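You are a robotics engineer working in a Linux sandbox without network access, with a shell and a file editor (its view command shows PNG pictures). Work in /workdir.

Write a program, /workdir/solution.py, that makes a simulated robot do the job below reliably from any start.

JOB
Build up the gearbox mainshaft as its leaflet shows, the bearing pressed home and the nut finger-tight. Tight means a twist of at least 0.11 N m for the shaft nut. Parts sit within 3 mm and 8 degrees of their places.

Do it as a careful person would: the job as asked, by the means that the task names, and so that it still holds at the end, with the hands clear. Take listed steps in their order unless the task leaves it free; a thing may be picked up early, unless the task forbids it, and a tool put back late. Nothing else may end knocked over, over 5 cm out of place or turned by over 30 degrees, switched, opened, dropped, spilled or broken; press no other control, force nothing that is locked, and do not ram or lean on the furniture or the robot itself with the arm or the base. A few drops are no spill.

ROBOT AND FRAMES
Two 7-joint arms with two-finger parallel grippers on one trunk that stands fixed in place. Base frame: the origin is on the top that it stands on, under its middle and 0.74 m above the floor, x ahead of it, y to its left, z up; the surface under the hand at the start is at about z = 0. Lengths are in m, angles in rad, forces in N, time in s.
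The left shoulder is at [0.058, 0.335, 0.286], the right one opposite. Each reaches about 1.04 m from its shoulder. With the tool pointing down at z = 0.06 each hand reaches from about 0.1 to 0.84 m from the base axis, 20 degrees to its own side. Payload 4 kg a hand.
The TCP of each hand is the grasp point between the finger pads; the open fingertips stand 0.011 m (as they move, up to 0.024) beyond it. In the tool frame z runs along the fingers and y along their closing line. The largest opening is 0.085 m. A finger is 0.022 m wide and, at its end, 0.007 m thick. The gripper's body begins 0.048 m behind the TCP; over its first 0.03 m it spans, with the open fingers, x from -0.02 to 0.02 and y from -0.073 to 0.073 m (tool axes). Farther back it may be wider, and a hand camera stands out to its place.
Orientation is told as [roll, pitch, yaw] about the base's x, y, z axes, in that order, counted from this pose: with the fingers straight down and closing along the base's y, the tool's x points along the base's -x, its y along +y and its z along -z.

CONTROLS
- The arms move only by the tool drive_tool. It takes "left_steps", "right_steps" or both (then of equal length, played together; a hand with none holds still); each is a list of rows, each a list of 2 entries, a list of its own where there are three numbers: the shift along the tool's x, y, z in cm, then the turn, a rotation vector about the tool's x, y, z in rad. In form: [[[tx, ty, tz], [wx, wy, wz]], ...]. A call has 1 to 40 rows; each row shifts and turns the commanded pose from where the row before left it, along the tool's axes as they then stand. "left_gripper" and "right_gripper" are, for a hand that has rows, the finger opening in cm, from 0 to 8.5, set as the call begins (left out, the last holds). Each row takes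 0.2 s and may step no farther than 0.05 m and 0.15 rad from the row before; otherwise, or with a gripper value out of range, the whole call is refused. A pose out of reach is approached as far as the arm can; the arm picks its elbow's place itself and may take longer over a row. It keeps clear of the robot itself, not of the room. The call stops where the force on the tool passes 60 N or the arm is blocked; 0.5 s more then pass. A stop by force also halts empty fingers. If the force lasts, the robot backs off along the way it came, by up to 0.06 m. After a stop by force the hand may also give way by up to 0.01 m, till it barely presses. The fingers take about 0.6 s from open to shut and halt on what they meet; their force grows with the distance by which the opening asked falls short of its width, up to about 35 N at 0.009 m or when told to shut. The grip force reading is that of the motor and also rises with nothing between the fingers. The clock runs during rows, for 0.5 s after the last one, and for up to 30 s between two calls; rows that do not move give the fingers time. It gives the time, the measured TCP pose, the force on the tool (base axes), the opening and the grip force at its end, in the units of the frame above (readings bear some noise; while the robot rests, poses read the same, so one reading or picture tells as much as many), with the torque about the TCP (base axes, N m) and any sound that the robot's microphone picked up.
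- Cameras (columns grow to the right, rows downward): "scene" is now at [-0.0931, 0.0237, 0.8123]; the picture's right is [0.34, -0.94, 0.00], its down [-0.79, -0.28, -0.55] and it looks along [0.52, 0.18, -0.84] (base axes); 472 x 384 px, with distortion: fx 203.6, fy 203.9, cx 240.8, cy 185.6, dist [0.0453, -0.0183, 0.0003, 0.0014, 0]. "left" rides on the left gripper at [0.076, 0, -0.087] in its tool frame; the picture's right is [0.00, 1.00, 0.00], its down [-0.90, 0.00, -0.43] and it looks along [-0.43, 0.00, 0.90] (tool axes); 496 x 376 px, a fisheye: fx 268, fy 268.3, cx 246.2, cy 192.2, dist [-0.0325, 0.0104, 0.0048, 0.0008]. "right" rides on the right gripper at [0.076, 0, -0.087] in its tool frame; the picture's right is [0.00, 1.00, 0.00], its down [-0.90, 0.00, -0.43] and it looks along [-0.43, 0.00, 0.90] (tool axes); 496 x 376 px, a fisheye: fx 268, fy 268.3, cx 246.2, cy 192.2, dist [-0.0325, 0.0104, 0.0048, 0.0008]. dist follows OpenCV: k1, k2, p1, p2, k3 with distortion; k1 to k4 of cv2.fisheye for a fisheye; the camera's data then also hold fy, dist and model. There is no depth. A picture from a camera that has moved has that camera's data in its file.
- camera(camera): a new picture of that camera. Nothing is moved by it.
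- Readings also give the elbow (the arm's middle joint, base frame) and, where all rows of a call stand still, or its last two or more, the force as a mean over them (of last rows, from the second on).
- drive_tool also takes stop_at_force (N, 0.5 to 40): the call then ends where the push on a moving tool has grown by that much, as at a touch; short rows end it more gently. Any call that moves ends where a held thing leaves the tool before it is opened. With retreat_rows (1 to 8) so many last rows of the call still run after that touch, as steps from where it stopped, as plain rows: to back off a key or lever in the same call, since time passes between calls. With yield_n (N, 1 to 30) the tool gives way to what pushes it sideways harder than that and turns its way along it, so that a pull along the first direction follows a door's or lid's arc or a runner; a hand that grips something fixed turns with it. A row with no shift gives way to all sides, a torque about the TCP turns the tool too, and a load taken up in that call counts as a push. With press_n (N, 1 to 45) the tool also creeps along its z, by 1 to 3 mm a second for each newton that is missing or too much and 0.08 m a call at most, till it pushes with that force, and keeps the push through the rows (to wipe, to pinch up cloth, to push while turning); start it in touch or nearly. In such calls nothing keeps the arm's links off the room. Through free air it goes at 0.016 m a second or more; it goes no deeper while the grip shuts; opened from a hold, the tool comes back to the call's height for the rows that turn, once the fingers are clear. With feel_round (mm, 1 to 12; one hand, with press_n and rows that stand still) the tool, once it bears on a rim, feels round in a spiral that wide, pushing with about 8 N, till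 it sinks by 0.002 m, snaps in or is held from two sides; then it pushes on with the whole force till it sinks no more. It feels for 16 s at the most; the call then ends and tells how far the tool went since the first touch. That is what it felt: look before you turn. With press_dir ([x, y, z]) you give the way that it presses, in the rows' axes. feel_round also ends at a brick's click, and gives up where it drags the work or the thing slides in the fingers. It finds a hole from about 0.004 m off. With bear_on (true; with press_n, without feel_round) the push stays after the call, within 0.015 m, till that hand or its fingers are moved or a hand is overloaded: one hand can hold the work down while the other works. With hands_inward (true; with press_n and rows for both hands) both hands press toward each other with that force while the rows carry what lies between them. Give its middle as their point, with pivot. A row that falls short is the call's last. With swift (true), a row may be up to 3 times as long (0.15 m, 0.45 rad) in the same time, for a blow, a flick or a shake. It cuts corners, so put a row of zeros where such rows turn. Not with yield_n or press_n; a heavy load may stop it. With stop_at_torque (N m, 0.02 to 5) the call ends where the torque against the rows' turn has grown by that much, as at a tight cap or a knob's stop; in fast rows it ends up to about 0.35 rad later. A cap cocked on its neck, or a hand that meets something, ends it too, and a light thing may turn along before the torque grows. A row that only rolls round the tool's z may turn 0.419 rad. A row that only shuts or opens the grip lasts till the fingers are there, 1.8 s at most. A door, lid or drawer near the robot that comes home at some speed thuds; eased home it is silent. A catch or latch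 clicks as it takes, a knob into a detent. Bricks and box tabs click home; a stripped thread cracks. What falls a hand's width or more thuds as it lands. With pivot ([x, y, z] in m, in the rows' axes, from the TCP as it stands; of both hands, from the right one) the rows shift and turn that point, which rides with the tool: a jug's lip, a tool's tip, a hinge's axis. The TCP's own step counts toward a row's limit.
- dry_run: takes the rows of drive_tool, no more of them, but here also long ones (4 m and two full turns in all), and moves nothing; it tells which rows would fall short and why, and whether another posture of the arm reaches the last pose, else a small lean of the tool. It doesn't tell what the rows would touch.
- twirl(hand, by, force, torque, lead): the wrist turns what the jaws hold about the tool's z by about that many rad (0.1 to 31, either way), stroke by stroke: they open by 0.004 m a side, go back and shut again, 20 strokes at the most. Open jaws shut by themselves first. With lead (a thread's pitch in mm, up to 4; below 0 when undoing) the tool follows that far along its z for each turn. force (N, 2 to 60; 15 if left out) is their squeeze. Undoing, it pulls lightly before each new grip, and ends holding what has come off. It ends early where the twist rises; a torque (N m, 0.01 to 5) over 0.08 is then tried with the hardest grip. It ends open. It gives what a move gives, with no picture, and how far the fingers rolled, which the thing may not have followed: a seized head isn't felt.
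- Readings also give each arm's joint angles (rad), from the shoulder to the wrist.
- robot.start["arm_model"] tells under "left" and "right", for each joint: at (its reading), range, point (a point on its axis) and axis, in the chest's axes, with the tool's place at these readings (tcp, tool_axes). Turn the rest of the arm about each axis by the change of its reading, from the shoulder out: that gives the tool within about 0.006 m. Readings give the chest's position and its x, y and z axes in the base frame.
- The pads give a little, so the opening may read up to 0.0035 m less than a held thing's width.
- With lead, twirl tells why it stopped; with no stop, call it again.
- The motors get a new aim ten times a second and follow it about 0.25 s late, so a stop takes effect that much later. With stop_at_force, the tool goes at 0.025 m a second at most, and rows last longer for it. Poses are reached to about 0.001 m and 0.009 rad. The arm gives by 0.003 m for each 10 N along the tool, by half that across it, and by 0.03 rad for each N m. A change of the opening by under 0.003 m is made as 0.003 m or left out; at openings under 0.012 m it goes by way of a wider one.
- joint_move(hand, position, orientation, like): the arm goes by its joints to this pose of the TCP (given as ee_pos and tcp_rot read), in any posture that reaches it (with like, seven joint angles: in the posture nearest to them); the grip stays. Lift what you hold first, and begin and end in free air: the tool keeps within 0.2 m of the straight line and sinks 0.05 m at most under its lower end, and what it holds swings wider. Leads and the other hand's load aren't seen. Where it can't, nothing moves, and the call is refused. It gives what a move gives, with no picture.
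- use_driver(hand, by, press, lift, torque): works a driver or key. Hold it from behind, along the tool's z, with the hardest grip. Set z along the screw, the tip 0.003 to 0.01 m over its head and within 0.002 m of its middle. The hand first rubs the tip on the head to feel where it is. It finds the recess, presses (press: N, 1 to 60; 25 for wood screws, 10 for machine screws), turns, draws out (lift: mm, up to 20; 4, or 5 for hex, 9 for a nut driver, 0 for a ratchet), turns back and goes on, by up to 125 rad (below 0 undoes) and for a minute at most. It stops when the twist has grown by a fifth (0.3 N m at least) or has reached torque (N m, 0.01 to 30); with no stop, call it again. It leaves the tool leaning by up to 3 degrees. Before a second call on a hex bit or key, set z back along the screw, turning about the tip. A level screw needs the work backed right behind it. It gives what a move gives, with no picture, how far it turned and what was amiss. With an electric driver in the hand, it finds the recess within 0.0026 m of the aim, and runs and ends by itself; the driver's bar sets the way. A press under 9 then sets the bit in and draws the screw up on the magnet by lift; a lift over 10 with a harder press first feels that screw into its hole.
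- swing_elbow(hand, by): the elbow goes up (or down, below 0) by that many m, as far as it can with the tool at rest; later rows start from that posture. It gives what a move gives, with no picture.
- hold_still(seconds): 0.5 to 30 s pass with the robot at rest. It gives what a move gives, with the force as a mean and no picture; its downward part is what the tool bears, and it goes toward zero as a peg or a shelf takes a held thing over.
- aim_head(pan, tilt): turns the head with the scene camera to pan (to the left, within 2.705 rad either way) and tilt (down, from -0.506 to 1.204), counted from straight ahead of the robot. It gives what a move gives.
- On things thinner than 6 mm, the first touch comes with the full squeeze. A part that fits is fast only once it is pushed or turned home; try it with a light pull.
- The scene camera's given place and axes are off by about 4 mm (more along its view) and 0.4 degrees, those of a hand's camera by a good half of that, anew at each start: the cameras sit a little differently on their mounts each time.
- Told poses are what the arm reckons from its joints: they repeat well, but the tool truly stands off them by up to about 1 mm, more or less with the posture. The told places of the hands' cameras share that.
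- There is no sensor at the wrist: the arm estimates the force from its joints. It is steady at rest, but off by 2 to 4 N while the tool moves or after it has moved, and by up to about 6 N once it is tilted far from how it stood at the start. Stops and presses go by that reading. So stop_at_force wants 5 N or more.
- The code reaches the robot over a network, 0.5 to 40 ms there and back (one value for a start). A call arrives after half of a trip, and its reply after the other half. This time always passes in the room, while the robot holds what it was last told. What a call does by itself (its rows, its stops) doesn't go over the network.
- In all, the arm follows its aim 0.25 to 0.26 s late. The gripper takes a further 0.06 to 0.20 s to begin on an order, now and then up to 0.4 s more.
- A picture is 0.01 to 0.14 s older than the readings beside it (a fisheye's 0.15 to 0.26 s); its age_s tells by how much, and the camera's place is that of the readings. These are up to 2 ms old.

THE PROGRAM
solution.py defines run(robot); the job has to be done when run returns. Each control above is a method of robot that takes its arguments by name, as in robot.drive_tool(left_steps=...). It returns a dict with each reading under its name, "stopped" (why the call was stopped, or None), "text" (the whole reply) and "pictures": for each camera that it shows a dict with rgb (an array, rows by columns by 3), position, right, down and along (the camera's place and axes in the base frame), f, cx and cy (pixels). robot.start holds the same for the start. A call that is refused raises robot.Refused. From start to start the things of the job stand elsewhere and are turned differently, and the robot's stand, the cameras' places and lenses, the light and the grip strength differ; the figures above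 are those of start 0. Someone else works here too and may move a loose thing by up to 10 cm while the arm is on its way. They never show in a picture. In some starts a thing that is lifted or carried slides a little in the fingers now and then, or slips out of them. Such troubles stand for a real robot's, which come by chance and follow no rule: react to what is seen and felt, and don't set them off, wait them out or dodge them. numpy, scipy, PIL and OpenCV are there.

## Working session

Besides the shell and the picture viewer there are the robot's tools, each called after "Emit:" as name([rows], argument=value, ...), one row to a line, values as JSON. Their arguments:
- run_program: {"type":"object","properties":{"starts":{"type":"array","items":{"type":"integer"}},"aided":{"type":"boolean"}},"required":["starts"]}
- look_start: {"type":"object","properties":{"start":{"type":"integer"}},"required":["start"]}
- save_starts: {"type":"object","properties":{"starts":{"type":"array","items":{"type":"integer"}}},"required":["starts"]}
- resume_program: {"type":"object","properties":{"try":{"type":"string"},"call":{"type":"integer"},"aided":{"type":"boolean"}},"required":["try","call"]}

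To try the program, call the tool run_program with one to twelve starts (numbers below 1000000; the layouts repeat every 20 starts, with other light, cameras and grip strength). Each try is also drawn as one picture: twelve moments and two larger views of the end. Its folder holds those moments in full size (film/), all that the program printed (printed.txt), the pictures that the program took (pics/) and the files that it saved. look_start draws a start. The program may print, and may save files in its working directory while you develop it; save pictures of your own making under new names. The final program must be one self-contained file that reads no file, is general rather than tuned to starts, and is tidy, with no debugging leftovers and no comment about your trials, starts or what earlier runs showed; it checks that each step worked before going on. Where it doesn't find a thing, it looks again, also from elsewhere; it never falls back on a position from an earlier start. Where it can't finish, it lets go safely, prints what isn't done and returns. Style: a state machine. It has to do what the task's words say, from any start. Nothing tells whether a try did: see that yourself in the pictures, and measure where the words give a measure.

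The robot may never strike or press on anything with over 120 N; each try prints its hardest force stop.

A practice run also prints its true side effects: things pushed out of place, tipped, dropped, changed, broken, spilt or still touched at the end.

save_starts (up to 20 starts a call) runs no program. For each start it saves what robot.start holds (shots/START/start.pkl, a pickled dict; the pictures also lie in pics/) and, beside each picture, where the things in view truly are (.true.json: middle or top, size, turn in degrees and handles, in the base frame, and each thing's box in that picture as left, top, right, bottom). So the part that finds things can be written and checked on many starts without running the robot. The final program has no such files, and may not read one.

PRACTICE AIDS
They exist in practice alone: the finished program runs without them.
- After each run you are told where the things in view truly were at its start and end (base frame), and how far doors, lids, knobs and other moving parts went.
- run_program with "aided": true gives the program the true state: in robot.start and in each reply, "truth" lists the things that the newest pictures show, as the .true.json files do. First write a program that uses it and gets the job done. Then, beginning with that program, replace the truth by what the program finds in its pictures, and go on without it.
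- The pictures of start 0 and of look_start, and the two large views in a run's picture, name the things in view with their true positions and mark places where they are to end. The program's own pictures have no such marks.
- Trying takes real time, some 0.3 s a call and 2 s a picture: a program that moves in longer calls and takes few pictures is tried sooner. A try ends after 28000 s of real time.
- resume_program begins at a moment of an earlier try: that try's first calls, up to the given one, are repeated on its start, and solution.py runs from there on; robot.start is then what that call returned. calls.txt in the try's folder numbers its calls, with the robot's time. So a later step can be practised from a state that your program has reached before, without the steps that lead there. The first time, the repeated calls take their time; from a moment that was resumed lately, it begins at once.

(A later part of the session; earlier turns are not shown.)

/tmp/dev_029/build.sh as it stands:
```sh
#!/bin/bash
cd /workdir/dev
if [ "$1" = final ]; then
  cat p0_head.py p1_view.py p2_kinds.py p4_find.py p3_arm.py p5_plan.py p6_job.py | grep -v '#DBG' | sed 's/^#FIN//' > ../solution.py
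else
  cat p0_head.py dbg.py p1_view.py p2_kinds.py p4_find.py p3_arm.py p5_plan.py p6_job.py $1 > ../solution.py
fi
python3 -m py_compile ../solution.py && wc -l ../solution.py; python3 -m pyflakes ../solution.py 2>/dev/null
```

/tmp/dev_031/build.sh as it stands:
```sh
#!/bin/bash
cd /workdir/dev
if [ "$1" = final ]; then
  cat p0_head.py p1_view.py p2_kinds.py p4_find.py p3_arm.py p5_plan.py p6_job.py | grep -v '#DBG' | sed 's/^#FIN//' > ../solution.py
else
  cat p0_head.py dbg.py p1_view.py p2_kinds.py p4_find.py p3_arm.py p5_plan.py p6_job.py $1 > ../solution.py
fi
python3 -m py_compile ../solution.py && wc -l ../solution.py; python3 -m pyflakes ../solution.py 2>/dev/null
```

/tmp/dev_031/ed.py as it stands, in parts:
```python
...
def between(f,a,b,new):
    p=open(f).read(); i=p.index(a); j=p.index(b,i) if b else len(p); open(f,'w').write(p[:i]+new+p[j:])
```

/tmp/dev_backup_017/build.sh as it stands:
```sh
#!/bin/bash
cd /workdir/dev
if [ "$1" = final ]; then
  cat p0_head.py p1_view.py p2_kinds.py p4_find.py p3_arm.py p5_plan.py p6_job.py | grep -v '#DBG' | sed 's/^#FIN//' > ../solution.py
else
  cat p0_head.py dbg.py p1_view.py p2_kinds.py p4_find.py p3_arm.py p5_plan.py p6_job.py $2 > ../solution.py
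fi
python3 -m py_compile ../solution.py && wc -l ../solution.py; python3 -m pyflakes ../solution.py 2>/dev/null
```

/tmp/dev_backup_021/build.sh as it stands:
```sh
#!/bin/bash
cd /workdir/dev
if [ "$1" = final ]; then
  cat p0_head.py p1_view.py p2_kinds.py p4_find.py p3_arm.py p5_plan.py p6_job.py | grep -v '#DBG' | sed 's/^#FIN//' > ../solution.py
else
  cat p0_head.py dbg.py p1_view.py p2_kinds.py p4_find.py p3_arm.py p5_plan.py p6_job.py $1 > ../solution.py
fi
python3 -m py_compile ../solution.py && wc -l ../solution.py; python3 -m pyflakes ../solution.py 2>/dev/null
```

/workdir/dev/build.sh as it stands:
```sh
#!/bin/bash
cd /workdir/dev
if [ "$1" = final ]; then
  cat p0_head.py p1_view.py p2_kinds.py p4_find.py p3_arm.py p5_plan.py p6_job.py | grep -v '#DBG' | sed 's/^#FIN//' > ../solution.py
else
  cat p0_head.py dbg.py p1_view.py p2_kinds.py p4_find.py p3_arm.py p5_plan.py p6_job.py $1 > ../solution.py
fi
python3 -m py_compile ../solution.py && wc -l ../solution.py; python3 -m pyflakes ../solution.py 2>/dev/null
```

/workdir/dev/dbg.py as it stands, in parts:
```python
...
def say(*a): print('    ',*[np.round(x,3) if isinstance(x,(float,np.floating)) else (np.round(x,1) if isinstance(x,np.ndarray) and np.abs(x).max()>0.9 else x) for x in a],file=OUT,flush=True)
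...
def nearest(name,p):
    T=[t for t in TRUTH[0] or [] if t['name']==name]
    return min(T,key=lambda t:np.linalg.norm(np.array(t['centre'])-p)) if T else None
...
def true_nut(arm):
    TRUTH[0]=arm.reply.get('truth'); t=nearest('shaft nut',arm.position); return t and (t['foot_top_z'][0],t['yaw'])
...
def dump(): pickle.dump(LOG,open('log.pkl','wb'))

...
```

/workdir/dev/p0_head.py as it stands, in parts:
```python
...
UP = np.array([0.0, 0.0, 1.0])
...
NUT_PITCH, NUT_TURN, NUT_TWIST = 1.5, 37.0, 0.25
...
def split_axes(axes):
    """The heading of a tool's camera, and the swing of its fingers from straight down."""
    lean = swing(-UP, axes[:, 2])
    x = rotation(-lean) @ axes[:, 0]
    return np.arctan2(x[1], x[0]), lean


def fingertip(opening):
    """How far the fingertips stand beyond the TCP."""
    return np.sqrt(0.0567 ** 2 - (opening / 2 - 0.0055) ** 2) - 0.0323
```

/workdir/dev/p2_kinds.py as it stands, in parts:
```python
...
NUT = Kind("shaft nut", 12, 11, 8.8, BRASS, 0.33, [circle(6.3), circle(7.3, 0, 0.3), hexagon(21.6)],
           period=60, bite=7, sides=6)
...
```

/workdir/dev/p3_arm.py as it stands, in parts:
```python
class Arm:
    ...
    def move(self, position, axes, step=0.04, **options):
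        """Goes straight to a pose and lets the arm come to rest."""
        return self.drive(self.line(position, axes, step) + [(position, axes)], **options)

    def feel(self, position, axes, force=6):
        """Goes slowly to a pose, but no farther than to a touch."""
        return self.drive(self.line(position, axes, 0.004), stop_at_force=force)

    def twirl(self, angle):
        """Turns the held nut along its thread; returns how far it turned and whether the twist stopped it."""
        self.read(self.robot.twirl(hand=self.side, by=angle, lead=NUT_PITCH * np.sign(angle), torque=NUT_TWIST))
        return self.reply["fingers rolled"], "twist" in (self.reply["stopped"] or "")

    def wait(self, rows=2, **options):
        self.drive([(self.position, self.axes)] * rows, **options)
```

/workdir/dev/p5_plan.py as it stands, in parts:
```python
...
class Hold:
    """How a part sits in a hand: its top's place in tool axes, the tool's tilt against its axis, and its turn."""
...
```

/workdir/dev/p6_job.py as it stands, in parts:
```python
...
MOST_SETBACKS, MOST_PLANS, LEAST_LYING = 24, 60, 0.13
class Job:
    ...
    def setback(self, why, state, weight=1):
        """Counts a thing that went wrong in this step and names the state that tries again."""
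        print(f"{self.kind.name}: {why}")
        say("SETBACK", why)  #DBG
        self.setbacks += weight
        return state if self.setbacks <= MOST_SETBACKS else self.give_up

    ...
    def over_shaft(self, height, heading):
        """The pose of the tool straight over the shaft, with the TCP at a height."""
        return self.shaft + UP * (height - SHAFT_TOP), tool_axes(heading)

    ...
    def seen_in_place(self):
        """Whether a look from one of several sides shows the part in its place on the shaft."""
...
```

Emit:
run_program(starts=[272,273,274,276,277,279,283], aided=false)

```text
start 272: the program ran to its end; ended at 1400 s after 810 calls; force stops 0; side effects: none; picture: runs/044_start272/film.png
truly, at the start (base frame, m): thrust collar middle [0.346, 0.478, 0.015], turned -69.0 degrees; bronze bush middle [0.404, 0.159, 0.02], turned 8.0 degrees; large golden gear middle [0.51, 0.232, 0.015], turned 141.0 degrees; thrust collar middle [0.46, 0.423, 0.022], turned -90.0 degrees; double sliding gear middle [0.277, 0.395, 0.029], turned 119.0 degrees; thrust collar middle [0.46, 0.077, 0.022], turned -90.0 degrees; bronze bush middle [0.201, 0.242, 0.013], turned 35.0 degrees; black gear middle [0.53, -0.017, 0.007], turned 170.0 degrees; small splined gear middle [0.266, 0.293, 0.019], turned 46.0 degrees; thrust collar middle [0.423, 0.015, 0.015], turned -91.0 degrees; seal sleeve middle [0.455, 0.139, 0.017], turned 54.0 degrees; ball bearing middle [0.377, 0.365, 0.018], turned 18.0 degrees; shaft nut middle [0.26, 0.205, 0.018], turned 59.0 degrees; burnt armature middle [0.44, -0.104, 0.06], turned -90.0 degrees; new armature middle [0.44, -0.176, 0.06], turned -90.0 degrees; end cover middle [0.295, -0.11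, 0.014], turned -90.0 degrees
truly, at the end (base frame, m): large golden gear middle [0.366, 0.25, 0.071], turned -142.0 degrees; thrust collar middle [0.365, 0.25, 0.082], turned -90.0 degrees; double sliding gear middle [0.365, 0.25, 0.102], turned 30.0 degrees; black gear middle [0.366, 0.249, 0.132], turned 149.0 degrees; small splined gear middle [0.365, 0.25, 0.147], turned -90.0 degrees; thrust collar middle [0.365, 0.25, 0.157], turned -121.0 degrees; seal sleeve middle [0.365, 0.25, 0.178], turned -20.0 degrees; ball bearing middle [0.365, 0.25, 0.167], turned -14.0 degrees; shaft nut middle [0.365, 0.25, 0.188], turned 61.0 degrees; starter case middle [0.355, -0.335, 0.071], turned -90.0 degrees; new armature middle [0.44, -0.176, 0.06], turned -90.0 degrees; starter motor leaflet middle [0.659, -0.335, 0.133], turned -90.0 degrees; burnt armature middle [0.44, -0.104, 0.06], turned -90.0 degrees; cam carrier middle [0.355, 0.69, 0.009], turned -90.0 degrees; brush plate middle [0.295, -0.205, 0.006], turned -90.0 degrees; armature stand middle [0.44, -0.14, 0.015], turned -90.0 degrees
thrust collar: slipped out of the fingers
double sliding gear: slipped out of the fingers
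bronze bush: slipped out of the fingers
shaft nut: slipped out of the fingers
shaft nut: slipped out of the fingers
shaft nut: slides over the thread
The mainshaft is built up.

start 273: the program ran to its end; ended at 914 s after 536 calls; force stops 0; side effects: none; picture: runs/044_start273/film.png
truly, at the start (base frame, m): thrust collar middle [0.343, 0.455, 0.015], turned -86.0 degrees; bronze bush middle [0.205, 0.265, 0.02], turned -150.0 degrees; large golden gear middle [0.344, 0.358, 0.019], turned 108.0 degrees; thrust collar middle [0.41, 0.423, 0.022], turned -90.0 degrees; double sliding gear middle [0.436, 0.197, 0.029], turned 134.0 degrees; thrust collar middle [0.355, 0.015, 0.015], turned -82.0 degrees; bronze bush middle [0.258, 0.395, 0.02], turned 20.0 degrees; black gear middle [0.476, -0.028, 0.007], turned 49.0 degrees; small splined gear middle [0.244, 0.052, 0.019], turned 98.0 degrees; thrust collar middle [0.312, 0.076, 0.015], turned -82.0 degrees; seal sleeve middle [0.209, 0.176, 0.017], turned -69.0 degrees; ball bearing middle [0.149, 0.126, 0.012], turned 111.0 degrees; shaft nut middle [0.279, 0.128, 0.018], turned 6.0 degrees; spark plug middle [0.437, 0.592, 0.048], turned -90.0 degrees; carrier nut middle [0.36, 0.58, 0.006], turned -90.0 degrees; dowel pin middle [0.437, 0.63, 0.021], turned -90.0 degrees
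truly, at the end (base frame, m): large golden gear middle [0.314, 0.25, 0.071], turned 40.0 degrees; thrust collar middle [0.314, 0.25, 0.157], turned -75.0 degrees; double sliding gear middle [0.315, 0.25, 0.102], turned -30.0 degrees; black gear middle [0.314, 0.25, 0.132], turned 18.0 degrees; small splined gear middle [0.315, 0.25, 0.147], turned 89.0 degrees; thrust collar middle [0.315, 0.25, 0.082], turned -74.0 degrees; seal sleeve middle [0.315, 0.25, 0.178], turned -173.0 degrees; ball bearing middle [0.315, 0.25, 0.167], turned -95.0 degrees; shaft nut middle [0.315, 0.25, 0.188], turned -60.0 degrees; starter case middle [0.305, -0.335, 0.071], turned -90.0 degrees; starter motor leaflet middle [0.609, -0.335, 0.133], turned -90.0 degrees; new armature middle [0.39, -0.176, 0.06], turned -90.0 degrees; cam carrier middle [0.305, 0.69, 0.009], turned -90.0 degrees; burnt armature middle [0.39, -0.104, 0.06], turned -90.0 degrees; blue inlet camshaft middle [0.402, 1.035, 0.034], turned -90.0 degrees; cam carrier middle [0.305, 0.638, 0.009], turned -90.0 degrees
thrust collar: the grip is not as wide as the part
The mainshaft is built up.

start 274: the program ran to its end; ended at 920 s after 563 calls; force stops 0; side effects: none; picture: runs/044_start274/film.png
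truly, at the start (base frame, m): thrust collar middle [0.36, 0.485, 0.022], turned -87.0 degrees; bronze bush middle [0.224, 0.415, 0.02], turned 180.0 degrees; large golden gear middle [0.291, 0.435, 0.019], turned -8.0 degrees; thrust collar middle [0.333, 0.352, 0.015], turned -56.0 degrees; double sliding gear middle [0.272, 0.088, 0.029], turned 67.0 degrees; thrust collar middle [0.353, 0.143, 0.015], turned -103.0 degrees; bronze bush middle [0.376, 0.222, 0.02], turned 129.0 degrees; black gear middle [0.121, 0.242, 0.019], turned 70.0 degrees; small splined gear middle [0.082, 0.045, 0.007], turned -4.0 degrees; thrust collar middle [0.36, 0.015, 0.022], turned -90.0 degrees; seal sleeve middle [0.42, 0.309, 0.005], turned 122.0 degrees; ball bearing middle [0.204, 0.347, 0.018], turned 92.0 degrees; shaft nut middle [0.148, 0.08, 0.018], turned -107.0 degrees; spark plug middle [0.387, 0.592, 0.048], turned -90.0 degrees; mainshaft leaflet middle [0.564, 0.214, 0.133], turned -88.0 degrees; dowel pin middle [0.387, 0.63, 0.021], turned -90.0 degrees
truly, at the end (base frame, m): large golden gear middle [0.266, 0.25, 0.071], turned 3.0 degrees; double sliding gear middle [0.265, 0.25, 0.102], turned 151.0 degrees; thrust collar middle [0.265, 0.25, 0.082], turned -58.0 degrees; black gear middle [0.264, 0.249, 0.132], turned 166.0 degrees; small splined gear middle [0.265, 0.25, 0.147], turned 30.0 degrees; thrust collar middle [0.265, 0.25, 0.157], turned -165.0 degrees; seal sleeve middle [0.265, 0.25, 0.178], turned -148.0 degrees; ball bearing middle [0.265, 0.25, 0.167], turned 1.0 degrees; shaft nut middle [0.265, 0.25, 0.188], turned -60.0 degrees; starter motor leaflet middle [0.559, -0.335, 0.133], turned -90.0 degrees; new armature middle [0.34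, -0.176, 0.06], turned -90.0 degrees; starter case middle [0.255, -0.335, 0.071], turned -90.0 degrees; blue inlet camshaft middle [0.352, 1.035, 0.034], turned -90.0 degrees; cam carrier middle [0.255, 0.69, 0.009], turned -90.0 degrees; cylinder head leaflet middle [0.559, 0.83, 0.133], turned -90.0 degrees; burnt armature middle [0.34, -0.104, 0.06], turned -90.0 degrees
The mainshaft is built up.

start 276: the program ran to its end; ended at 1184 s after 713 calls; force stops 0; side effects: none; picture: runs/044_start276/film.png
truly, at the start (base frame, m): thrust collar middle [0.36, 0.485, 0.022], turned -90.0 degrees; bronze bush middle [0.173, 0.292, 0.02], turned -109.0 degrees; large golden gear middle [0.131, 0.45, 0.019], turned 145.0 degrees; thrust collar middle [0.3, 0.378, 0.015], turned -85.0 degrees; double sliding gear middle [0.256, 0.461, 0.029], turned 99.0 degrees; thrust collar middle [0.309, 0.13, 0.015], turned -120.0 degrees; bronze bush middle [0.408, -0.02, 0.008], turned 125.0 degrees; black gear middle [0.279, 0.045, 0.019], turned -173.0 degrees; small splined gear middle [0.168, 0.139, 0.019], turned -50.0 degrees; thrust collar middle [0.36, 0.015, 0.022], turned -90.0 degrees; seal sleeve middle [0.178, -0.017, 0.017], turned 148.0 degrees; ball bearing middle [0.362, 0.326, 0.018], turned -100.0 degrees; shaft nut middle [0.158, 0.049, 0.018], turned -86.0 degrees; spark plug middle [0.387, 0.592, 0.048], turned -90.0 degrees; burnt armature middle [0.34, -0.104, 0.06], turned -90.0 degrees; dowel pin middle [0.387, 0.63, 0.021], turned -90.0 degrees
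truly, at the end (base frame, m): thrust collar middle [0.265, 0.25, 0.082], turned 51.0 degrees; large golden gear middle [0.266, 0.25, 0.071], turned -27.0 degrees; double sliding gear middle [0.265, 0.25, 0.102], turned 90.0 degrees; thrust collar middle [0.265, 0.25, 0.157], turned 120.0 degrees; black gear middle [0.264, 0.249, 0.132], turned -162.0 degrees; small splined gear middle [0.265, 0.25, 0.147], turned -90.0 degrees; seal sleeve middle [0.265, 0.25, 0.178], turned -153.0 degrees; ball bearing middle [0.265, 0.25, 0.167], turned -104.0 degrees; shaft nut middle [0.265, 0.25, 0.188], turned 180.0 degrees; starter motor leaflet middle [0.559, -0.335, 0.133], turned -90.0 degrees; new armature middle [0.34, -0.176, 0.06], turned -90.0 degrees; starter case middle [0.255, -0.335, 0.071], turned -90.0 degrees; blue inlet camshaft middle [0.352, 1.035, 0.034], turned -90.0 degrees; cam carrier middle [0.255, 0.69, 0.009], turned -90.0 degrees; cylinder head leaflet middle [0.559, 0.83, 0.133], turned -90.0 degrees; burnt armature middle [0.34, -0.104, 0.06], turned -90.0 degrees
thrust collar: slipped out of the fingers
thrust collar: slipped out of the fingers
The mainshaft is built up.

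start 277: the program ran to its end; ended at 997 s after 593 calls; force stops 0; side effects: none; picture: runs/044_start277/film.png
truly, at the start (base frame, m): thrust collar middle [0.41, 0.585, 0.022], turned -90.0 degrees; bronze bush middle [0.431, 0.341, 0.02], turned -29.0 degrees; large golden gear middle [0.296, 0.515, 0.019], turned -158.0 degrees; thrust collar middle [0.356, 0.439, 0.015], turned -91.0 degrees; double sliding gear middle [0.494, 0.622, 0.017], turned -56.0 degrees; thrust collar middle [0.41, 0.177, 0.022], turned -90.0 degrees; bronze bush middle [0.186, 0.354, 0.02], turned -60.0 degrees; black gear middle [0.148, 0.18, 0.014], turned -115.0 degrees; small splined gear middle [0.327, 0.144, 0.019], turned -88.0 degrees; thrust collar middle [0.41, 0.115, 0.022], turned -90.0 degrees; seal sleeve middle [0.453, 0.253, 0.011], turned 54.0 degrees; ball bearing middle [0.321, 0.206, 0.018], turned 25.0 degrees; shaft nut middle [0.412, 0.473, 0.018], turned 134.0 degrees; burnt armature middle [0.39, -0.004, 0.06], turned -90.0 degrees; new armature middle [0.39, -0.076, 0.06], turned -90.0 degrees; spark plug middle [0.437, 0.692, 0.048], turned -90.0 degrees
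truly, at the end (base frame, m): large golden gear middle [0.314, 0.349, 0.071], turned -172.0 degrees; double sliding gear middle [0.315, 0.35, 0.102], turned -89.0 degrees; thrust collar middle [0.315, 0.35, 0.082], turned -106.0 degrees; black gear middle [0.315, 0.35, 0.132], turned -120.0 degrees; small splined gear middle [0.315, 0.35, 0.147], turned -90.0 degrees; thrust collar middle [0.315, 0.35, 0.157], turned -30.0 degrees; seal sleeve middle [0.315, 0.35, 0.178], turned 116.0 degrees; ball bearing middle [0.315, 0.35, 0.167], turned 25.0 degrees; shaft nut middle [0.315, 0.35, 0.188], turned 120.0 degrees; new armature middle [0.39, -0.076, 0.06], turned -90.0 degrees; starter case middle [0.305, -0.235, 0.071], turned -90.0 degrees; starter motor leaflet middle [0.609, -0.235, 0.133], turned -90.0 degrees; cam carrier middle [0.305, 0.79, 0.009], turned -90.0 degrees; burnt armature middle [0.39, -0.004, 0.06], turned -90.0 degrees; cam carrier middle [0.305, 0.738, 0.009], turned -90.0 degrees; carrier nut middle [0.19, 0.73, 0.006], turned -90.0 degrees
bronze bush: something else lies there
black gear: something else lies there
black gear: something else lies there
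seal sleeve: something else lies there
seal sleeve: out of this hand's reach
seal sleeve: slipped out of the fingers
The mainshaft is built up.

start 279: the program ran to its end; ended at 807 s after 470 calls; force stops 0; side effects: none; picture: runs/044_start279/film.png
truly, at the start (base frame, m): thrust collar middle [0.31, 0.22, 0.015], turned -75.0 degrees; bronze bush middle [0.13, 0.129, 0.008], turned -112.0 degrees; large golden gear middle [0.437, 0.01, 0.019], turned -151.0 degrees; thrust collar middle [0.341, 0.144, 0.015], turned -115.0 degrees; double sliding gear middle [0.313, -0.07, 0.029], turned 43.0 degrees; thrust collar middle [0.399, -0.074, 0.015], turned -79.0 degrees; bronze bush middle [0.397, -0.245, 0.008], turned -114.0 degrees; black gear middle [0.176, -0.186, 0.019], turned -123.0 degrees; small splined gear middle [0.211, 0.137, 0.019], turned 14.0 degrees; thrust collar middle [0.374, -0.177, 0.015], turned -101.0 degrees; seal sleeve middle [0.213, -0.014, 0.017], turned 5.0 degrees; ball bearing middle [0.363, 0.366, 0.013], turned -47.0 degrees; shaft nut middle [0.307, -0.174, 0.018], turned -34.0 degrees; burnt armature middle [0.39, -0.304, 0.06], turned -90.0 degrees; new armature middle [0.39, -0.376, 0.06], turned -90.0 degrees; gearbox mainshaft middle [0.315, 0.05, 0.104], turned -90.0 degrees
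truly, at the end (base frame, m): large golden gear middle [0.316, 0.05, 0.071], turned 138.0 degrees; double sliding gear middle [0.315, 0.051, 0.102], turned 149.0 degrees; black gear middle [0.315, 0.049, 0.132], turned -133.0 degrees; small splined gear middle [0.315, 0.05, 0.147], turned 89.0 degrees; seal sleeve middle [0.315, 0.05, 0.178], turned 19.0 degrees; ball bearing middle [0.315, 0.05, 0.167], turned -124.0 degrees; shaft nut middle [0.315, 0.05, 0.188], turned -59.0 degrees; starter case middle [0.305, -0.535, 0.071], turned -90.0 degrees; new armature middle [0.39, -0.376, 0.06], turned -90.0 degrees; cam carrier middle [0.305, 0.49, 0.009], turned -90.0 degrees; brush plate middle [0.245, -0.405, 0.006], turned -90.0 degrees; blue inlet camshaft middle [0.402, 0.835, 0.034], turned -90.0 degrees; burnt armature middle [0.39, -0.304, 0.06], turned -90.0 degrees; starter motor leaflet middle [0.609, -0.535, 0.133], turned -90.0 degrees; cam carrier middle [0.305, 0.438, 0.009], turned -90.0 degrees; dowel pin middle [0.437, 0.468, 0.021], turned -90.0 degrees
seal sleeve: something else lies there
The mainshaft is built up.

start 283: the program ran to its end; ended at 1372 s after 794 calls; force stops 0; side effects: none; picture: runs/044_start283/film.png
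truly, at the start (base frame, m): thrust collar middle [0.358, 0.244, 0.015], turned -104.0 degrees; bronze bush middle [0.29, -0.085, 0.02], turned 155.0 degrees; large golden gear middle [0.194, 0.139, 0.019], turned -152.0 degrees; thrust collar middle [0.41, 0.223, 0.022], turned -90.0 degrees; double sliding gear middle [0.278, 0.34, 0.02], turned 5.0 degrees; thrust collar middle [0.358, -0.163, 0.015], turned -93.0 degrees; bronze bush middle [0.373, -0.054, 0.02], turned -53.0 degrees; black gear middle [0.143, -0.046, 0.014], turned -88.0 degrees; small splined gear middle [0.293, 0.185, 0.019], turned 47.0 degrees; thrust collar middle [0.41, -0.185, 0.022], turned -90.0 degrees; seal sleeve middle [0.297, -0.163, 0.017], turned -133.0 degrees; ball bearing middle [0.217, 0.261, 0.018], turned -148.0 degrees; shaft nut middle [0.313, -0.294, 0.006], turned 170.0 degrees; spark plug middle [0.437, 0.392, 0.048], turned -90.0 degrees; mainshaft leaflet middle [0.571, -0.002, 0.133], turned -90.0 degrees; burnt armature middle [0.39, -0.304, 0.06], turned -90.0 degrees
truly, at the end (base frame, m): large golden gear middle [0.315, 0.05, 0.071], turned 132.0 degrees; double sliding gear middle [0.315, 0.05, 0.102], turned 151.0 degrees; black gear middle [0.315, 0.049, 0.132], turned -21.0 degrees; small splined gear middle [0.315, 0.05, 0.147], turned -90.0 degrees; seal sleeve middle [0.315, 0.05, 0.178], turned -104.0 degrees; ball bearing middle [0.315, 0.05, 0.167], turned -179.0 degrees; shaft nut middle [0.315, 0.05, 0.188], turned -60.0 degrees; starter case middle [0.305, -0.535, 0.071], turned -90.0 degrees; new armature middle [0.39, -0.376, 0.06], turned -90.0 degrees; blue inlet camshaft middle [0.402, 0.835, 0.034], turned -90.0 degrees; brush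 plate middle [0.245, -0.405, 0.006], turned -90.0 degrees; cam carrier middle [0.305, 0.49, 0.009], turned -90.0 degrees; burnt armature middle [0.39, -0.304, 0.06], turned -90.0 degrees; starter motor leaflet middle [0.609, -0.535, 0.133], turned -90.0 degrees; armature stand middle [0.39, -0.34, 0.015], turned -90.0 degrees; cam carrier middle [0.305, 0.438, 0.009], turned -90.0 degrees
shaft nut: slides over the thread
shaft nut: slipped out of the fingers
shaft nut: slipped out of the fingers
shaft nut: slides over the thread
shaft nut: slipped out of the fingers
shaft nut: slides over the thread
shaft nut: slipped out of the fingers
The mainshaft is built up.
```

```bash
cd /workdir/runs/044_start283; awk 'NR>=440{printf "%s:%s:%s ", $1,$2,substr($4,1,3)}' calls.txt | sed 's/dri//g; s/:cam/:C/g' | tr ' ' '\n' | grep -v dry | tr '\n' ' ' | cut -c1-3000
```

```text
442:583.8: 443:583.9:C 445:589.1: 446:589.2:C 448:590.9: 449:592.0: 450:593.2: 451:594.3: 452:595.6: 453:597.0: 454:598.7: 456:603.8: 457:603.8:C 458:605.0: 459:605.0:C 460:606.4: 461:607.5: 462:608.9: 463:626.2: 464:627.1: 465:628.9: 467:631.9: 468:634.1: 469:635.8: 470:637.0: 471:638.7: 474:642.3: 475:642.3:C 478:645.4: 479:645.4:C 481:647.0: 482:648.2: 483:649.3: 484:650.4: 485:651.8: 486:653.1: 487:654.4: 488:655.3: 489:659.4: 490:659.5:C 491:661.6: 492:661.6:C 493:664.4: 494:664.4:C 495:666.8: 496:666.8:C 497:670.9: 498:676.0:joi 499:680.4: 500:680.4:C 501:682.8: 502:682.8:C 503:685.3: 504:685.4:C 505:687.7: 506:687.7:C 509:713.0: 510:713.0:C 512:721.8: 513:721.9:C 515:723.3: 516:724.4: 517:725.7: 518:726.9: 519:728.0: 520:729.4: 521:730.9: 524:732.8: 525:733.7: 526:740.3: 527:740.3:C 528:742.6: 529:742.6:C 530:744.8: 531:744.8:C 532:747.3: 533:747.4:C 534:751.7: 535:755.8: 536:755.9:C 537:758.2: 538:758.3:C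 539:760.4: 540:760.4:C 541:762.8: 542:762.8:C 545:789.0: 546:789.0:C 549:792.0: 550:792.1:C 552:793.2: 553:794.4: 554:795.7: 555:796.9: 556:798.0: 557:799.3: 558:800.9: 560:806.1: 561:808.2: 562:809.6: 563:810.9: 564:812.6: 567:817.6: 568:817.6:C 571:820.3: 572:820.3:C 575:822.2: 576:822.2:C 578:823.8: 579:824.9: 580:826.2: 581:827.4: 582:828.7: 583:830.0: 584:831.6: 586:836.4: 587:836.5:C 588:837.6: 589:837.6:C 590:839.1: 591:840.3: 592:841.6: 593:859.1: 594:860.1: 595:862.0: 597:864.1: 598:865.0: 599:869.2: 600:869.2:C 601:871.5: 602:871.6:C 603:874.5: 604:874.5:C 605:876.9: 606:876.9:C 607:880.8: 608:885.0: 609:885.0:C 610:887.2: 611:887.2:C 612:890.1: 613:890.2:C 614:892.5: 615:892.6:C 616:909.8: 619:914.1: 620:914.1:C 622:920.0: 623:920.0:C 625:921.8: 626:923.0: 627:924.1: 628:925.2: 629:926.5: 630:927.9: 631:929.4: 633:934.2: 634:936.3: 635:937.9: 636:939.0: 637:940.7: 640:944.6: 641:944.7:C 644:947.2: 645:947.2:C 647:949.0: 648:950.2: 649:951.5: 650:952.6: 651:954.0: 652:955.3: 653:956.9: 655:961.1: 656:961.1:C 657:962.3: 658:962.3:C 659:963.8: 660:964.9: 661:966.2: 662:975.0: 663:976.0: 664:977.9: 666:980.9: 667:983.0: 668:984.8: 669:986.0: 670:987.7: 673:991.1: 674:991.1:C 677:993.9: 678:994.0:C 680:995.7: 681:996.8: 682:998.0: 683:999.1: 684:1000.4: 685:1001.8: 686:1003.3: 688:1012.5: 689:1014.6: 690:1016.0: 691:1017.1: 692:1018.8: 695:1023.5: 696:1023.6:C 698:1032.1: 699:1032.2:C 701:1033.4: 702:1034.5: 703:1035.8: 704:1037.0: 705:1038.1: 706:1039.4: 707:1041.0: 709:1046.4: 710:1048.5: 711:1049.9: 712:1051.0: 713:1052.6: 716:1057.3: 717:1057.3:C 720:1059.9: 721:1059.9:C 723:1061.5: 724:1062.6: 725:1063.8: 726:1064.9: 727:1066.2: 728:1067.6: 729:1069.1: 731:1070.9: 732:1071.8: 733:1075.2: 734:1075.2:C 735:1077.4: 736:1077.4:C 737:1079.8: 738:1079.8:C 739:1082.2: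 740:1082.2:C 741:1086.1: 742:1090.7: 743:1090.7:C 744:1093.0: 745:1093.1:C 746:1095.4: 747:1095.5:C 748:1097.7: 749:1097.7:C 752:1116.2: 753:1116.3:C 756:1118.8: 757:1118.8:C 759:1120.4: 760:1121.6: 761:1122.9: 762:1124.0: 763:1125.4: 764:1126.7: 765:1128.2: 767:1131.1:
```

```bash
cd /workdir; cat > /tmp/pick.py <<'EOF'
import sys,glob,json
sys.path.insert(0,'dev')
from PIL import Image, ImageDraw
run=sys.argv[1]; want=[int(x) for x in sys.argv[2].split(',')]; cols=int(sys.argv[3]); k=float(sys.argv[4]); crop=tuple(map(int,sys.argv[5].split(','))) if len(sys.argv)>5 else None
fs=[f for f in sorted(glob.glob(f'runs/{run}/pics/*.png'),key=lambda f:int(f.split('/')[-1].split('_')[0])) if '/000_' not in f]
cam=[l.split() for l in open(f'runs/{run}/calls.txt') if 'camera' in l]
ims=[]
for f,c in zip(fs,cam):
    if int(c[0]) in want:
        i=Image.open(f).convert('RGB')
        if crop: i=i.crop(crop)
        i=i.resize((int(i.width*k),int(i.height*k)),Image.LANCZOS); ImageDraw.Draw(i).text((3,3),c[0],fill=(255,255,0)); ims.append(i)
w,h=ims[0].size; W=Image.new('RGB',(w*cols,h*((len(ims)+cols-1)//cols)))
for n,i in enumerate(ims): W.paste(i,((n%cols)*w,(n//cols)*h))
W.save('pics/m.png')
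EOF
python3 /tmp/pick.py 044_start283 443,446,457,459,475,479,568,587,589,641,656,658,674,696,717,753 4 1.6 138,90,358,290; awk 'NR>=767{printf "%s:%s:%s ", $1,$2,substr($4,1,3)}' runs/044_start283/calls.txt
```

```text
767:1131.1:dri 768:1131.1:cam 769:1132.2:dri 770:1132.3:cam 771:1133.7:dri 772:1134.8:dri 773:1136.2:dri 774:1153.5:dri 775:1187.7:twi 776:1188.6:dri 777:1231.9:twi 778:1232.8:dri 779:1276.3:twi 780:1277.2:dri 781:1320.8:twi 782:1321.7:dri 783:1336.1:twi 784:1337.1:dri 785:1356.3:twi 786:1357.2:dri 787:1358.2:dri 788:1358.3:dry 789:1359.8:dri 790:1359.8:cam 791:1363.8:dri 792:1364.8:dri 793:1365.7:dri 794:1371.6:joi 
```

View /workdir/pics/m.png

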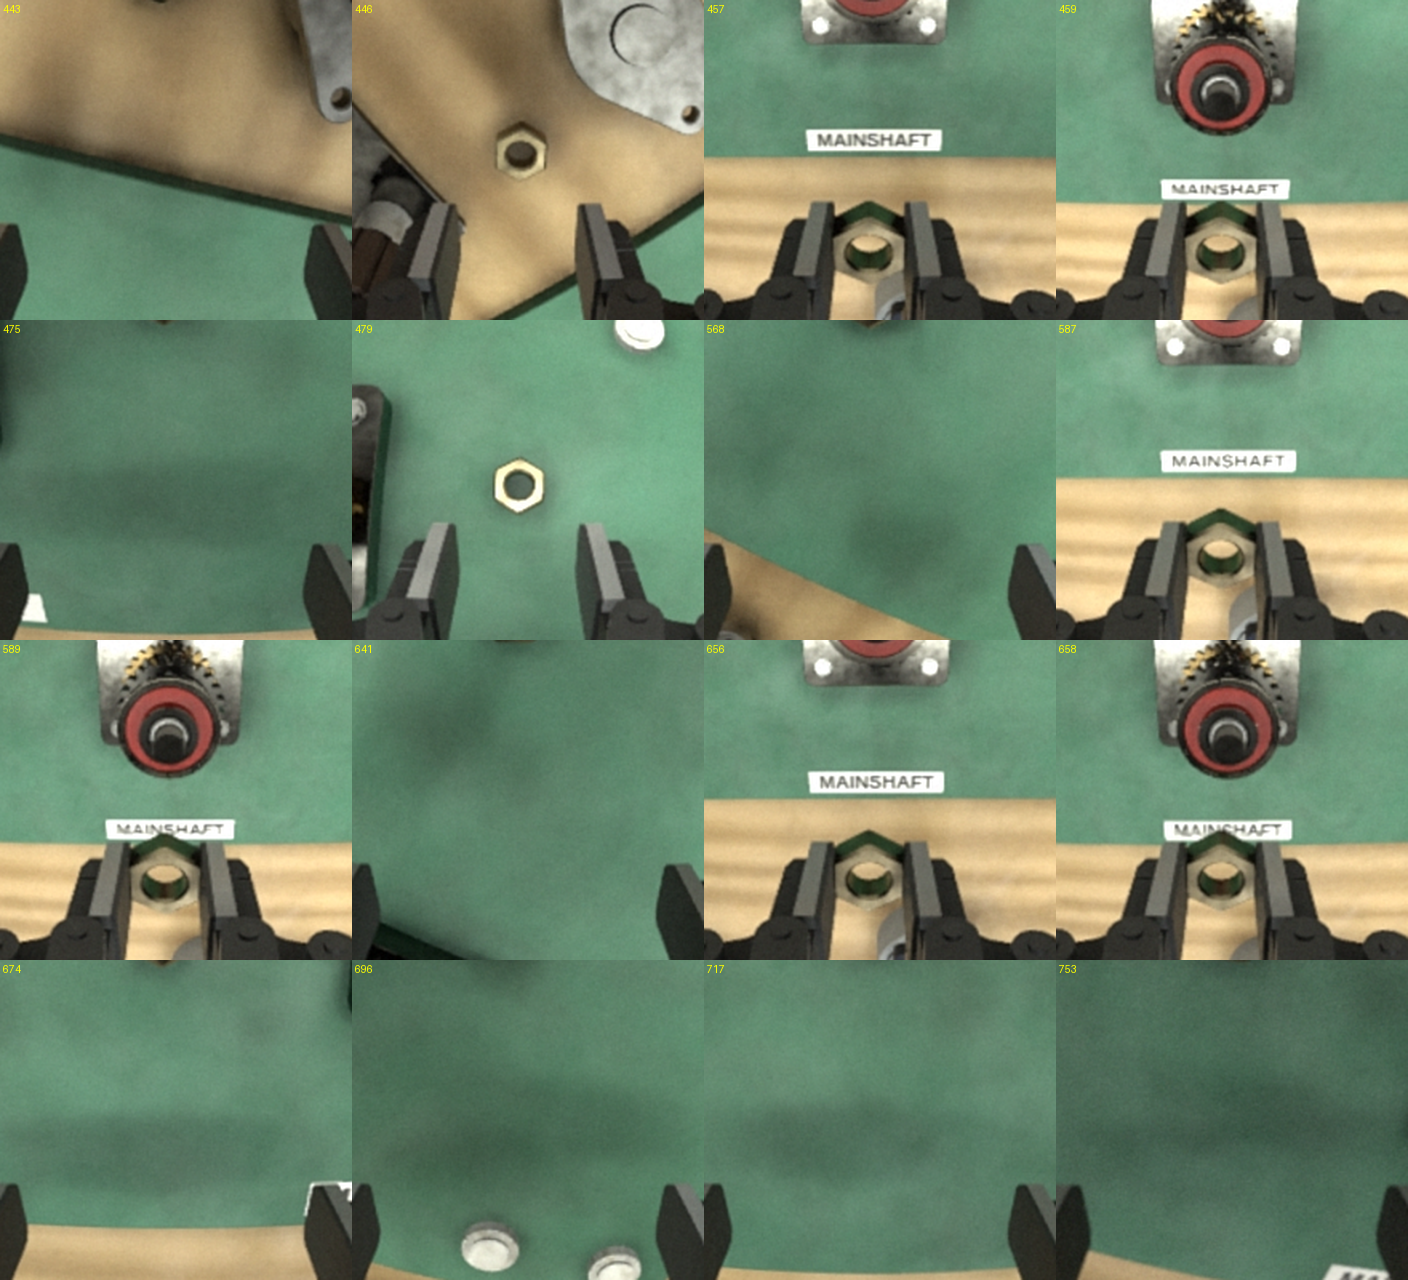

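```bash
cd /workdir/runs; grep -h "felt round" 02[3-9]*/debug.txt 03*/debug.txt 04*/debug.txt | awk '{print $3}' | sort -n | tr '\n' ' '; echo; grep -h -A1 "felt round" 03[0-8]*/debug.txt | grep twirl | head -5 | cut -c1-150; sed -n '/def tighten/,/def seen_in_place/p' ../dev/p6_job.py | grep -c ""
```

```text
-1.6 -1.6 -1.0 -0.7 -0.5 1.0 1.0 1.2 1.3 1.5 1.6 1.7 1.7 1.7 1.7 1.7 1.8 1.8 1.8 1.9 1.9 1.9 1.9 2.0 2.0 2.0 2.1 2.1 2.1 2.2 2.2 2.3 2.6 6.1 6.5 7.3 7.4 7.6 7.6 7.6 7.8 7.8 8.2 8.6 8.6 8.7 9.1 9.7 10.3 
     twirl 9.006 -0.8 [ 0.9 -0.8]  (0.19, 144.0)
     twirl 9.006 -1.0 [-1.2  0.1]  (0.19, -37.0)
     twirl 9.006 -1.5 [ 0.9 -1.1]  (0.19, 145.0)
     twirl 9.006 -0.5 [1.1 0.3]  (0.19, 84.0)
     twirl 9.006 0.2 [0.4 0.8]  (0.19, -96.0)
33
```

```bash
cd /workdir/dev; cat > /tmp/e.py <<'EOF'
from ed import *
between('p6_job.py','    def tighten(self):','    def seen_in_place(self):','''    def at_nut(self, rise):
        """The pose of the tool, turned as it is, for holding the nut that far above its place."""
        height = self.seat + rise + NUT.height - NUT.bite + fingertip(NUT.grip)
        return self.over_shaft(height, split_axes(self.arm.axes)[0])

    def grips_nut(self, rise):
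        """Takes the nut anew that far above its place; returns whether it is there."""
        self.arm.wait(opening=NUT.opening)
        self.arm.move(*self.at_nut(rise), 0.004)
        self.arm.wait(opening=NUT.grip - 0.009)
        return self.arm.opening > NUT.grip - 0.0035

    def tighten(self):
        """Runs the nut down until the twist rises, and tries that once more."""
        arm, turned, stops = self.arm, 0.0, 0
        arm.wait(3, press_n=8, feel_round=3)
        say("felt round", round(1000 * (arm.position[2] - self.at_nut(0.0)[0][2]), 1), arm.reply["stopped"], true_nut(arm))  #DBG
        if self.hold and arm.position[2] < self.at_nut(0.004)[0][2] and not self.grips_nut(0.009):
            return self.setback("slides over the thread", self.draw_off)
        while stops < 2 and arm.opening > NUT.grip / 2:
            if turned > 1.6 * NUT_TURN:
                return self.setback("turns freely", self.draw_off)
            rolled, stopped = arm.twirl(9)
            say("twirl", rolled, round(1000 * (arm.position[2] - self.at_nut(0.0)[0][2]), 1), (1000 * (arm.position - self.shaft)[:2]).round(1), (arm.reply["stopped"] or "")[:50], true_nut(arm))  #DBG
            turned += max(rolled, 1.0)
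            stops = stops * (rolled < 1.0) + stopped
            left = NUT_PITCH / 1000 * max(NUT_TURN - turned, 0.0) / (2 * np.pi) if self.hold else 0.0
            arm.move(*self.at_nut(left), 0.004)
        arm.wait(opening=NUT.opening)
        self.hold, self.nut_top, self.felt_home = None, np.zeros(3), stops == 2
        return self.check if self.felt_home else self.setback("was lost while turning", self.jog, 4)

    def draw_off(self):
        """Lifts off a nut whose thread does not take, so that it can be turned over."""
        arm, self.hold, self.felt_home = self.arm, None, False
        if not self.grips_nut(-0.001) or not arm.feel(*self.at_nut(0.024), force=12):
            arm.wait(opening=NUT.opening)
            return self.setback("does not come off", self.jog, 8)
        arm.wait(opening=0.0)
        self.hold = Hold(NUT, UP * (fingertip(NUT.grip) - NUT.bite), 0.0, 0.0)
        self.width, self.nut_top = NUT.grip, -UP @ arm.axes
        return self.set_down

''')
EOF
PYTHONPATH=. python3 /tmp/e.py; cat ed.py; sed -n '/def at_nut/,/def seen_in_place/p' p6_job.py | tail -16
```

```text
def sub(f,*pairs):
    p=open(f).read()
    for a,b in pairs:
        assert p.count(a)==1,(f,p.count(a),a)
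        p=p.replace(a,b)
    open(f,'w').write(p)
def between(f,a,b,new):
    p=open(f).read(); i=p.index(a); j=p.index(b,i) if b else len(p); open(f,'w').write(p[:i]+new+p[j:])
        arm.wait(opening=NUT.opening)
        self.hold, self.nut_top, self.felt_home = None, np.zeros(3), stops == 2
        return self.check if self.felt_home else self.setback("was lost while turning", self.jog, 4)

    def draw_off(self):
        """Lifts off a nut whose thread does not take, so that it can be turned over."""
        arm, self.hold, self.felt_home = self.arm, None, False
        if not self.grips_nut(-0.001) or not arm.feel(*self.at_nut(0.024), force=12):
            arm.wait(opening=NUT.opening)
            return self.setback("does not come off", self.jog, 8)
        arm.wait(opening=0.0)
        self.hold = Hold(NUT, UP * (fingertip(NUT.grip) - NUT.bite), 0.0, 0.0)
        self.width, self.nut_top = NUT.grip, -UP @ arm.axes
        return self.set_down

    def seen_in_place(self):
```

```bash
cd /workdir/dev; cat > t_tw.py <<'EOF'


def run(robot):
    s = robot.start
    print([l for l in s['text'].split('\n') if not l.startswith(('right', 'chest', 'head', 'left_el', 'left_joint'))])
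    print([(t['centre'], t['tilt'], t.get('yaw')) for t in robot.camera(camera='left').get('truth', []) if t['name'] == 'shaft nut'])
EOF
./build.sh t_tw.py
```

```text
1577 ../solution.py
```

Emit:
resume_program(try="042_start265", call=583, aided=true)

```text
start 265: the program ran to its end; ended at 891 s after 1 calls; force stops 0; side effects: none; picture: runs/045_start265/film.png
truly, at the start (base frame, m): thrust collar middle [0.262, 0.487, 0.015], turned -112.0 degrees; bronze bush middle [0.343, 0.193, 0.02], turned 116.0 degrees; large golden gear middle [0.139, 0.516, 0.019], turned -94.0 degrees; thrust collar middle [0.36, 0.473, 0.022], turned -90.0 degrees; double sliding gear middle [0.31, 0.594, 0.022], turned 3.0 degrees; thrust collar middle [0.36, 0.127, 0.022], turned -90.0 degrees; bronze bush middle [0.156, 0.051, 0.02], turned -14.0 degrees; black gear middle [0.232, 0.123, 0.019], turned 71.0 degrees; small splined gear middle [0.223, 0.411, 0.019], turned 77.0 degrees; thrust collar middle [0.315, 0.067, 0.015], turned -84.0 degrees; seal sleeve middle [0.493, 0.009, 0.005], turned -159.0 degrees; ball bearing middle [0.373, 0.379, 0.018], turned -130.0 degrees; shaft nut middle [0.153, 0.372, 0.018], turned -27.0 degrees; spark plug middle [0.387, 0.642, 0.048], turned -90.0 degrees; dowel pin middle [0.387, 0.68, 0.021], turned -90.0 degrees; burnt armature middle [0.34, -0.054, 0.06], turned -90.0 degrees
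truly, at the end (base frame, m): thrust collar middle [0.265, 0.3, 0.082], turned -109.0 degrees; large golden gear middle [0.264, 0.3, 0.071], turned 146.0 degrees; double sliding gear middle [0.265, 0.3, 0.102], turned 151.0 degrees; thrust collar middle [0.265, 0.3, 0.157], turned -120.0 degrees; black gear middle [0.266, 0.3, 0.132], turned 120.0 degrees; small splined gear middle [0.265, 0.3, 0.147], turned 150.0 degrees; seal sleeve middle [0.265, 0.3, 0.178], turned -75.0 degrees; ball bearing middle [0.265, 0.3, 0.167], turned -115.0 degrees; shaft nut middle [0.265, 0.3, 0.193], turned -11.0 degrees; gearbox mainshaft middle [0.265, 0.3, 0.104], turned -90.0 degrees; mainshaft leaflet middle [0.549, 0.28, 0.133], turned -87.0 degrees; starter motor leaflet middle [0.559, -0.285, 0.133], turned -90.0 degrees; new armature middle [0.34, -0.126, 0.06], turned -90.0 degrees; starter case middle [0.255, -0.285, 0.071], turned -90.0 degrees; carrier nut middle [0.302, 0.614, 0.006], turned -95.0 degrees; carrier nut middle [0.255, 0.63, 0.006], turned -90.0 degrees
['t: 891.4', 'left_ee_pos: [0.2657, 0.2999, 0.212]', 'left_tcp_rot: [-0.027, 0.0, -0.199]', 'left_contact_force: [1.0, 2.7, -0.9]', 'left_mean force: [0.93, 2.72, -1.25]', 'left_torque: [-0.38, 0.07, -0.06]', 'left_finger_gap: 0.034', 'left_grasp_force: 0.1', 'fingers rolled: 9.006', 'strokes: 4']
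[([0.265, 0.3, 0.193], 0, -11.0)]
```

```bash
cd /workdir/runs; for d in 040_*; do echo $d $(grep -c "closed.*hold" $d/debug.txt) $(grep -c "slipped out" $d/debug.txt); done; grep -h "closed.*hold\|SLID\|held thing\|^\[.*\(draw_off\|tighten\)" 040_start251/debug.txt | cut -c1-170 | head -24
cd ../dev; cat > t_flip.py <<'EOF'


class Odd(Job):
    """Nut only: turned over first, flipped back, then held deep and tightened."""
    def __init__(self, robot):
        super().__init__(robot)
        self.step = 12; self.nut_top = -UP; self.rounds = 2

    def setback(self, why, state, weight=1):
        if time.time() - T0 > 1900: raise SystemExit('too long')
        say("SETBACK", why); self.setbacks += weight; print(why[:14], end='|')
        return state if self.setbacks <= MOST_SETBACKS else self.give_up

    def at_nut(self, rise):
        return super().at_nut(0.02 if rise == 0.004 else rise)

    def tighten(self):
        twirl = self.arm.twirl
        def stop(angle): raise KeyError
        if self.rounds: self.arm.twirl = stop
        try: return super().tighten()
        except KeyError:
            print('THREAD TAKES', true_nut(self.arm), nearest('shaft nut', self.arm.position)['tilt'], self.setbacks)
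            self.rounds -= 1; self.setbacks = 0; self.doubted = []
            self.arm.wait(opening=0.0); self.arm.move(*self.at_nut(0.03), 0.004); self.nut_top = -UP @ self.arm.axes
            return self.set_down
        finally: self.arm.twirl = twirl


def run(robot):
    try:
        Odd(robot).run()
    finally:
        dump()
EOF
./build.sh t_flip.py
```

```text
040_start251 19 0
040_start252 20 0
040_start255 3 0
040_start258 20 0
     closed 0.022 off [ 0.013 -0.486  0.077] hold [ 4.  -0.  20.4] -0.6
     SLID [  6.8  -0.1  24.2 -34.4] -> [ 6.5  0.4 23.4 34.6] at [0.328 0.443 0.07 ] gap 0.022
     SLID [ 6.5  0.4 23.4 34.6] -> [ 3.2  6.2 25.7 34.2] at [0.328 0.443 0.035] gap 0.037
     closed 0.025 off [-0.314 -0.206  0.023] hold [ 5.  -0.  17.6] 1.206
     SLID [-0.7  0.2 19.2 69.1] -> [ -0.4   0.5  19.8 111. ] at [0.325 0.142 0.07 ] gap 0.025
     SLID [ -0.4   0.5  19.8 111. ] -> [ -3.2   0.7  24.7 122.7] at [0.326 0.142 0.034] gap 0.037
     closed 0.022 off [ 0.025  0.105 -0.042] hold [-0.1 -0.  17. ] -0.002
[12 shaft nut] tighten t=154 real=125 pic=16 mem=332
[12 shaft nut] draw_off t=172 real=140 pic=16 mem=332
     closed 0.022 off [-0.661  0.389  0.232] hold [-4.1  0.  20.5] 0.6
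     SLID [ -7.   -0.1  24.1 145.6] -> [-6.7 -0.3 24.4 34.3] at [0.2   0.065 0.07 ] gap 0.022
     SLID [-6.7 -0.3 24.4 34.3] -> [-4.3  5.4 26.9 34.6] at [0.199 0.065 0.035] gap 0.037
     closed 0.025 off [0.31  0.261 0.338] hold [ 5.1  0.  19. ] 1.401
     SLID [-1.  -0.1 19.9 83. ] -> [ -0.2   0.2  19.7 -31.3] at [0.327 0.127 0.072] gap 0.025
     SLID [ -0.2   0.2  19.7 -31.3] -> [ -4.8   0.4  22.3 -57.2] at [0.326 0.126 0.034] gap 0.037
     closed 0.022 off [-0.1    0.184 -0.188] hold [-0.1  0.  16.8] 0.002
[12 shaft nut] tighten t=330 real=250 pic=33 mem=363
     closed 0.025 off [ 0.825 -0.255 -0.754] hold [-1.1  0.  21.2] 0.998
     SLID [ -6.4  -0.4  25.  -57.2] -> [-6.6 -0.5 24.5 57.2] at [0.324 0.19  0.1  ] gap 0.025
     SLID [-6.6 -0.5 24.5 57.2] -> [-5.8  1.5 26.5 57.2] at [0.323 0.192 0.062] gap 0.039
     closed 0.026 off [-0.129 -0.419  0.064] hold [-0.2 -0.  11. ] 0.002
     closed 0.026 off [-0.895  0.245  0.615] hold [ 1.2 -0.  19.8] 0.993
     SLID [ -4.1   0.   23.6 -54.8] -> [-4.2  0.4 23.9 59. ] at [0.188 0.047 0.083] gap 0.025
     SLID [-4.2  0.4 23.9 59. ] -> [-4.   2.6 24.8 56.5] at [0.189 0.046 0.043] gap 0.039
1605 ../solution.py
```

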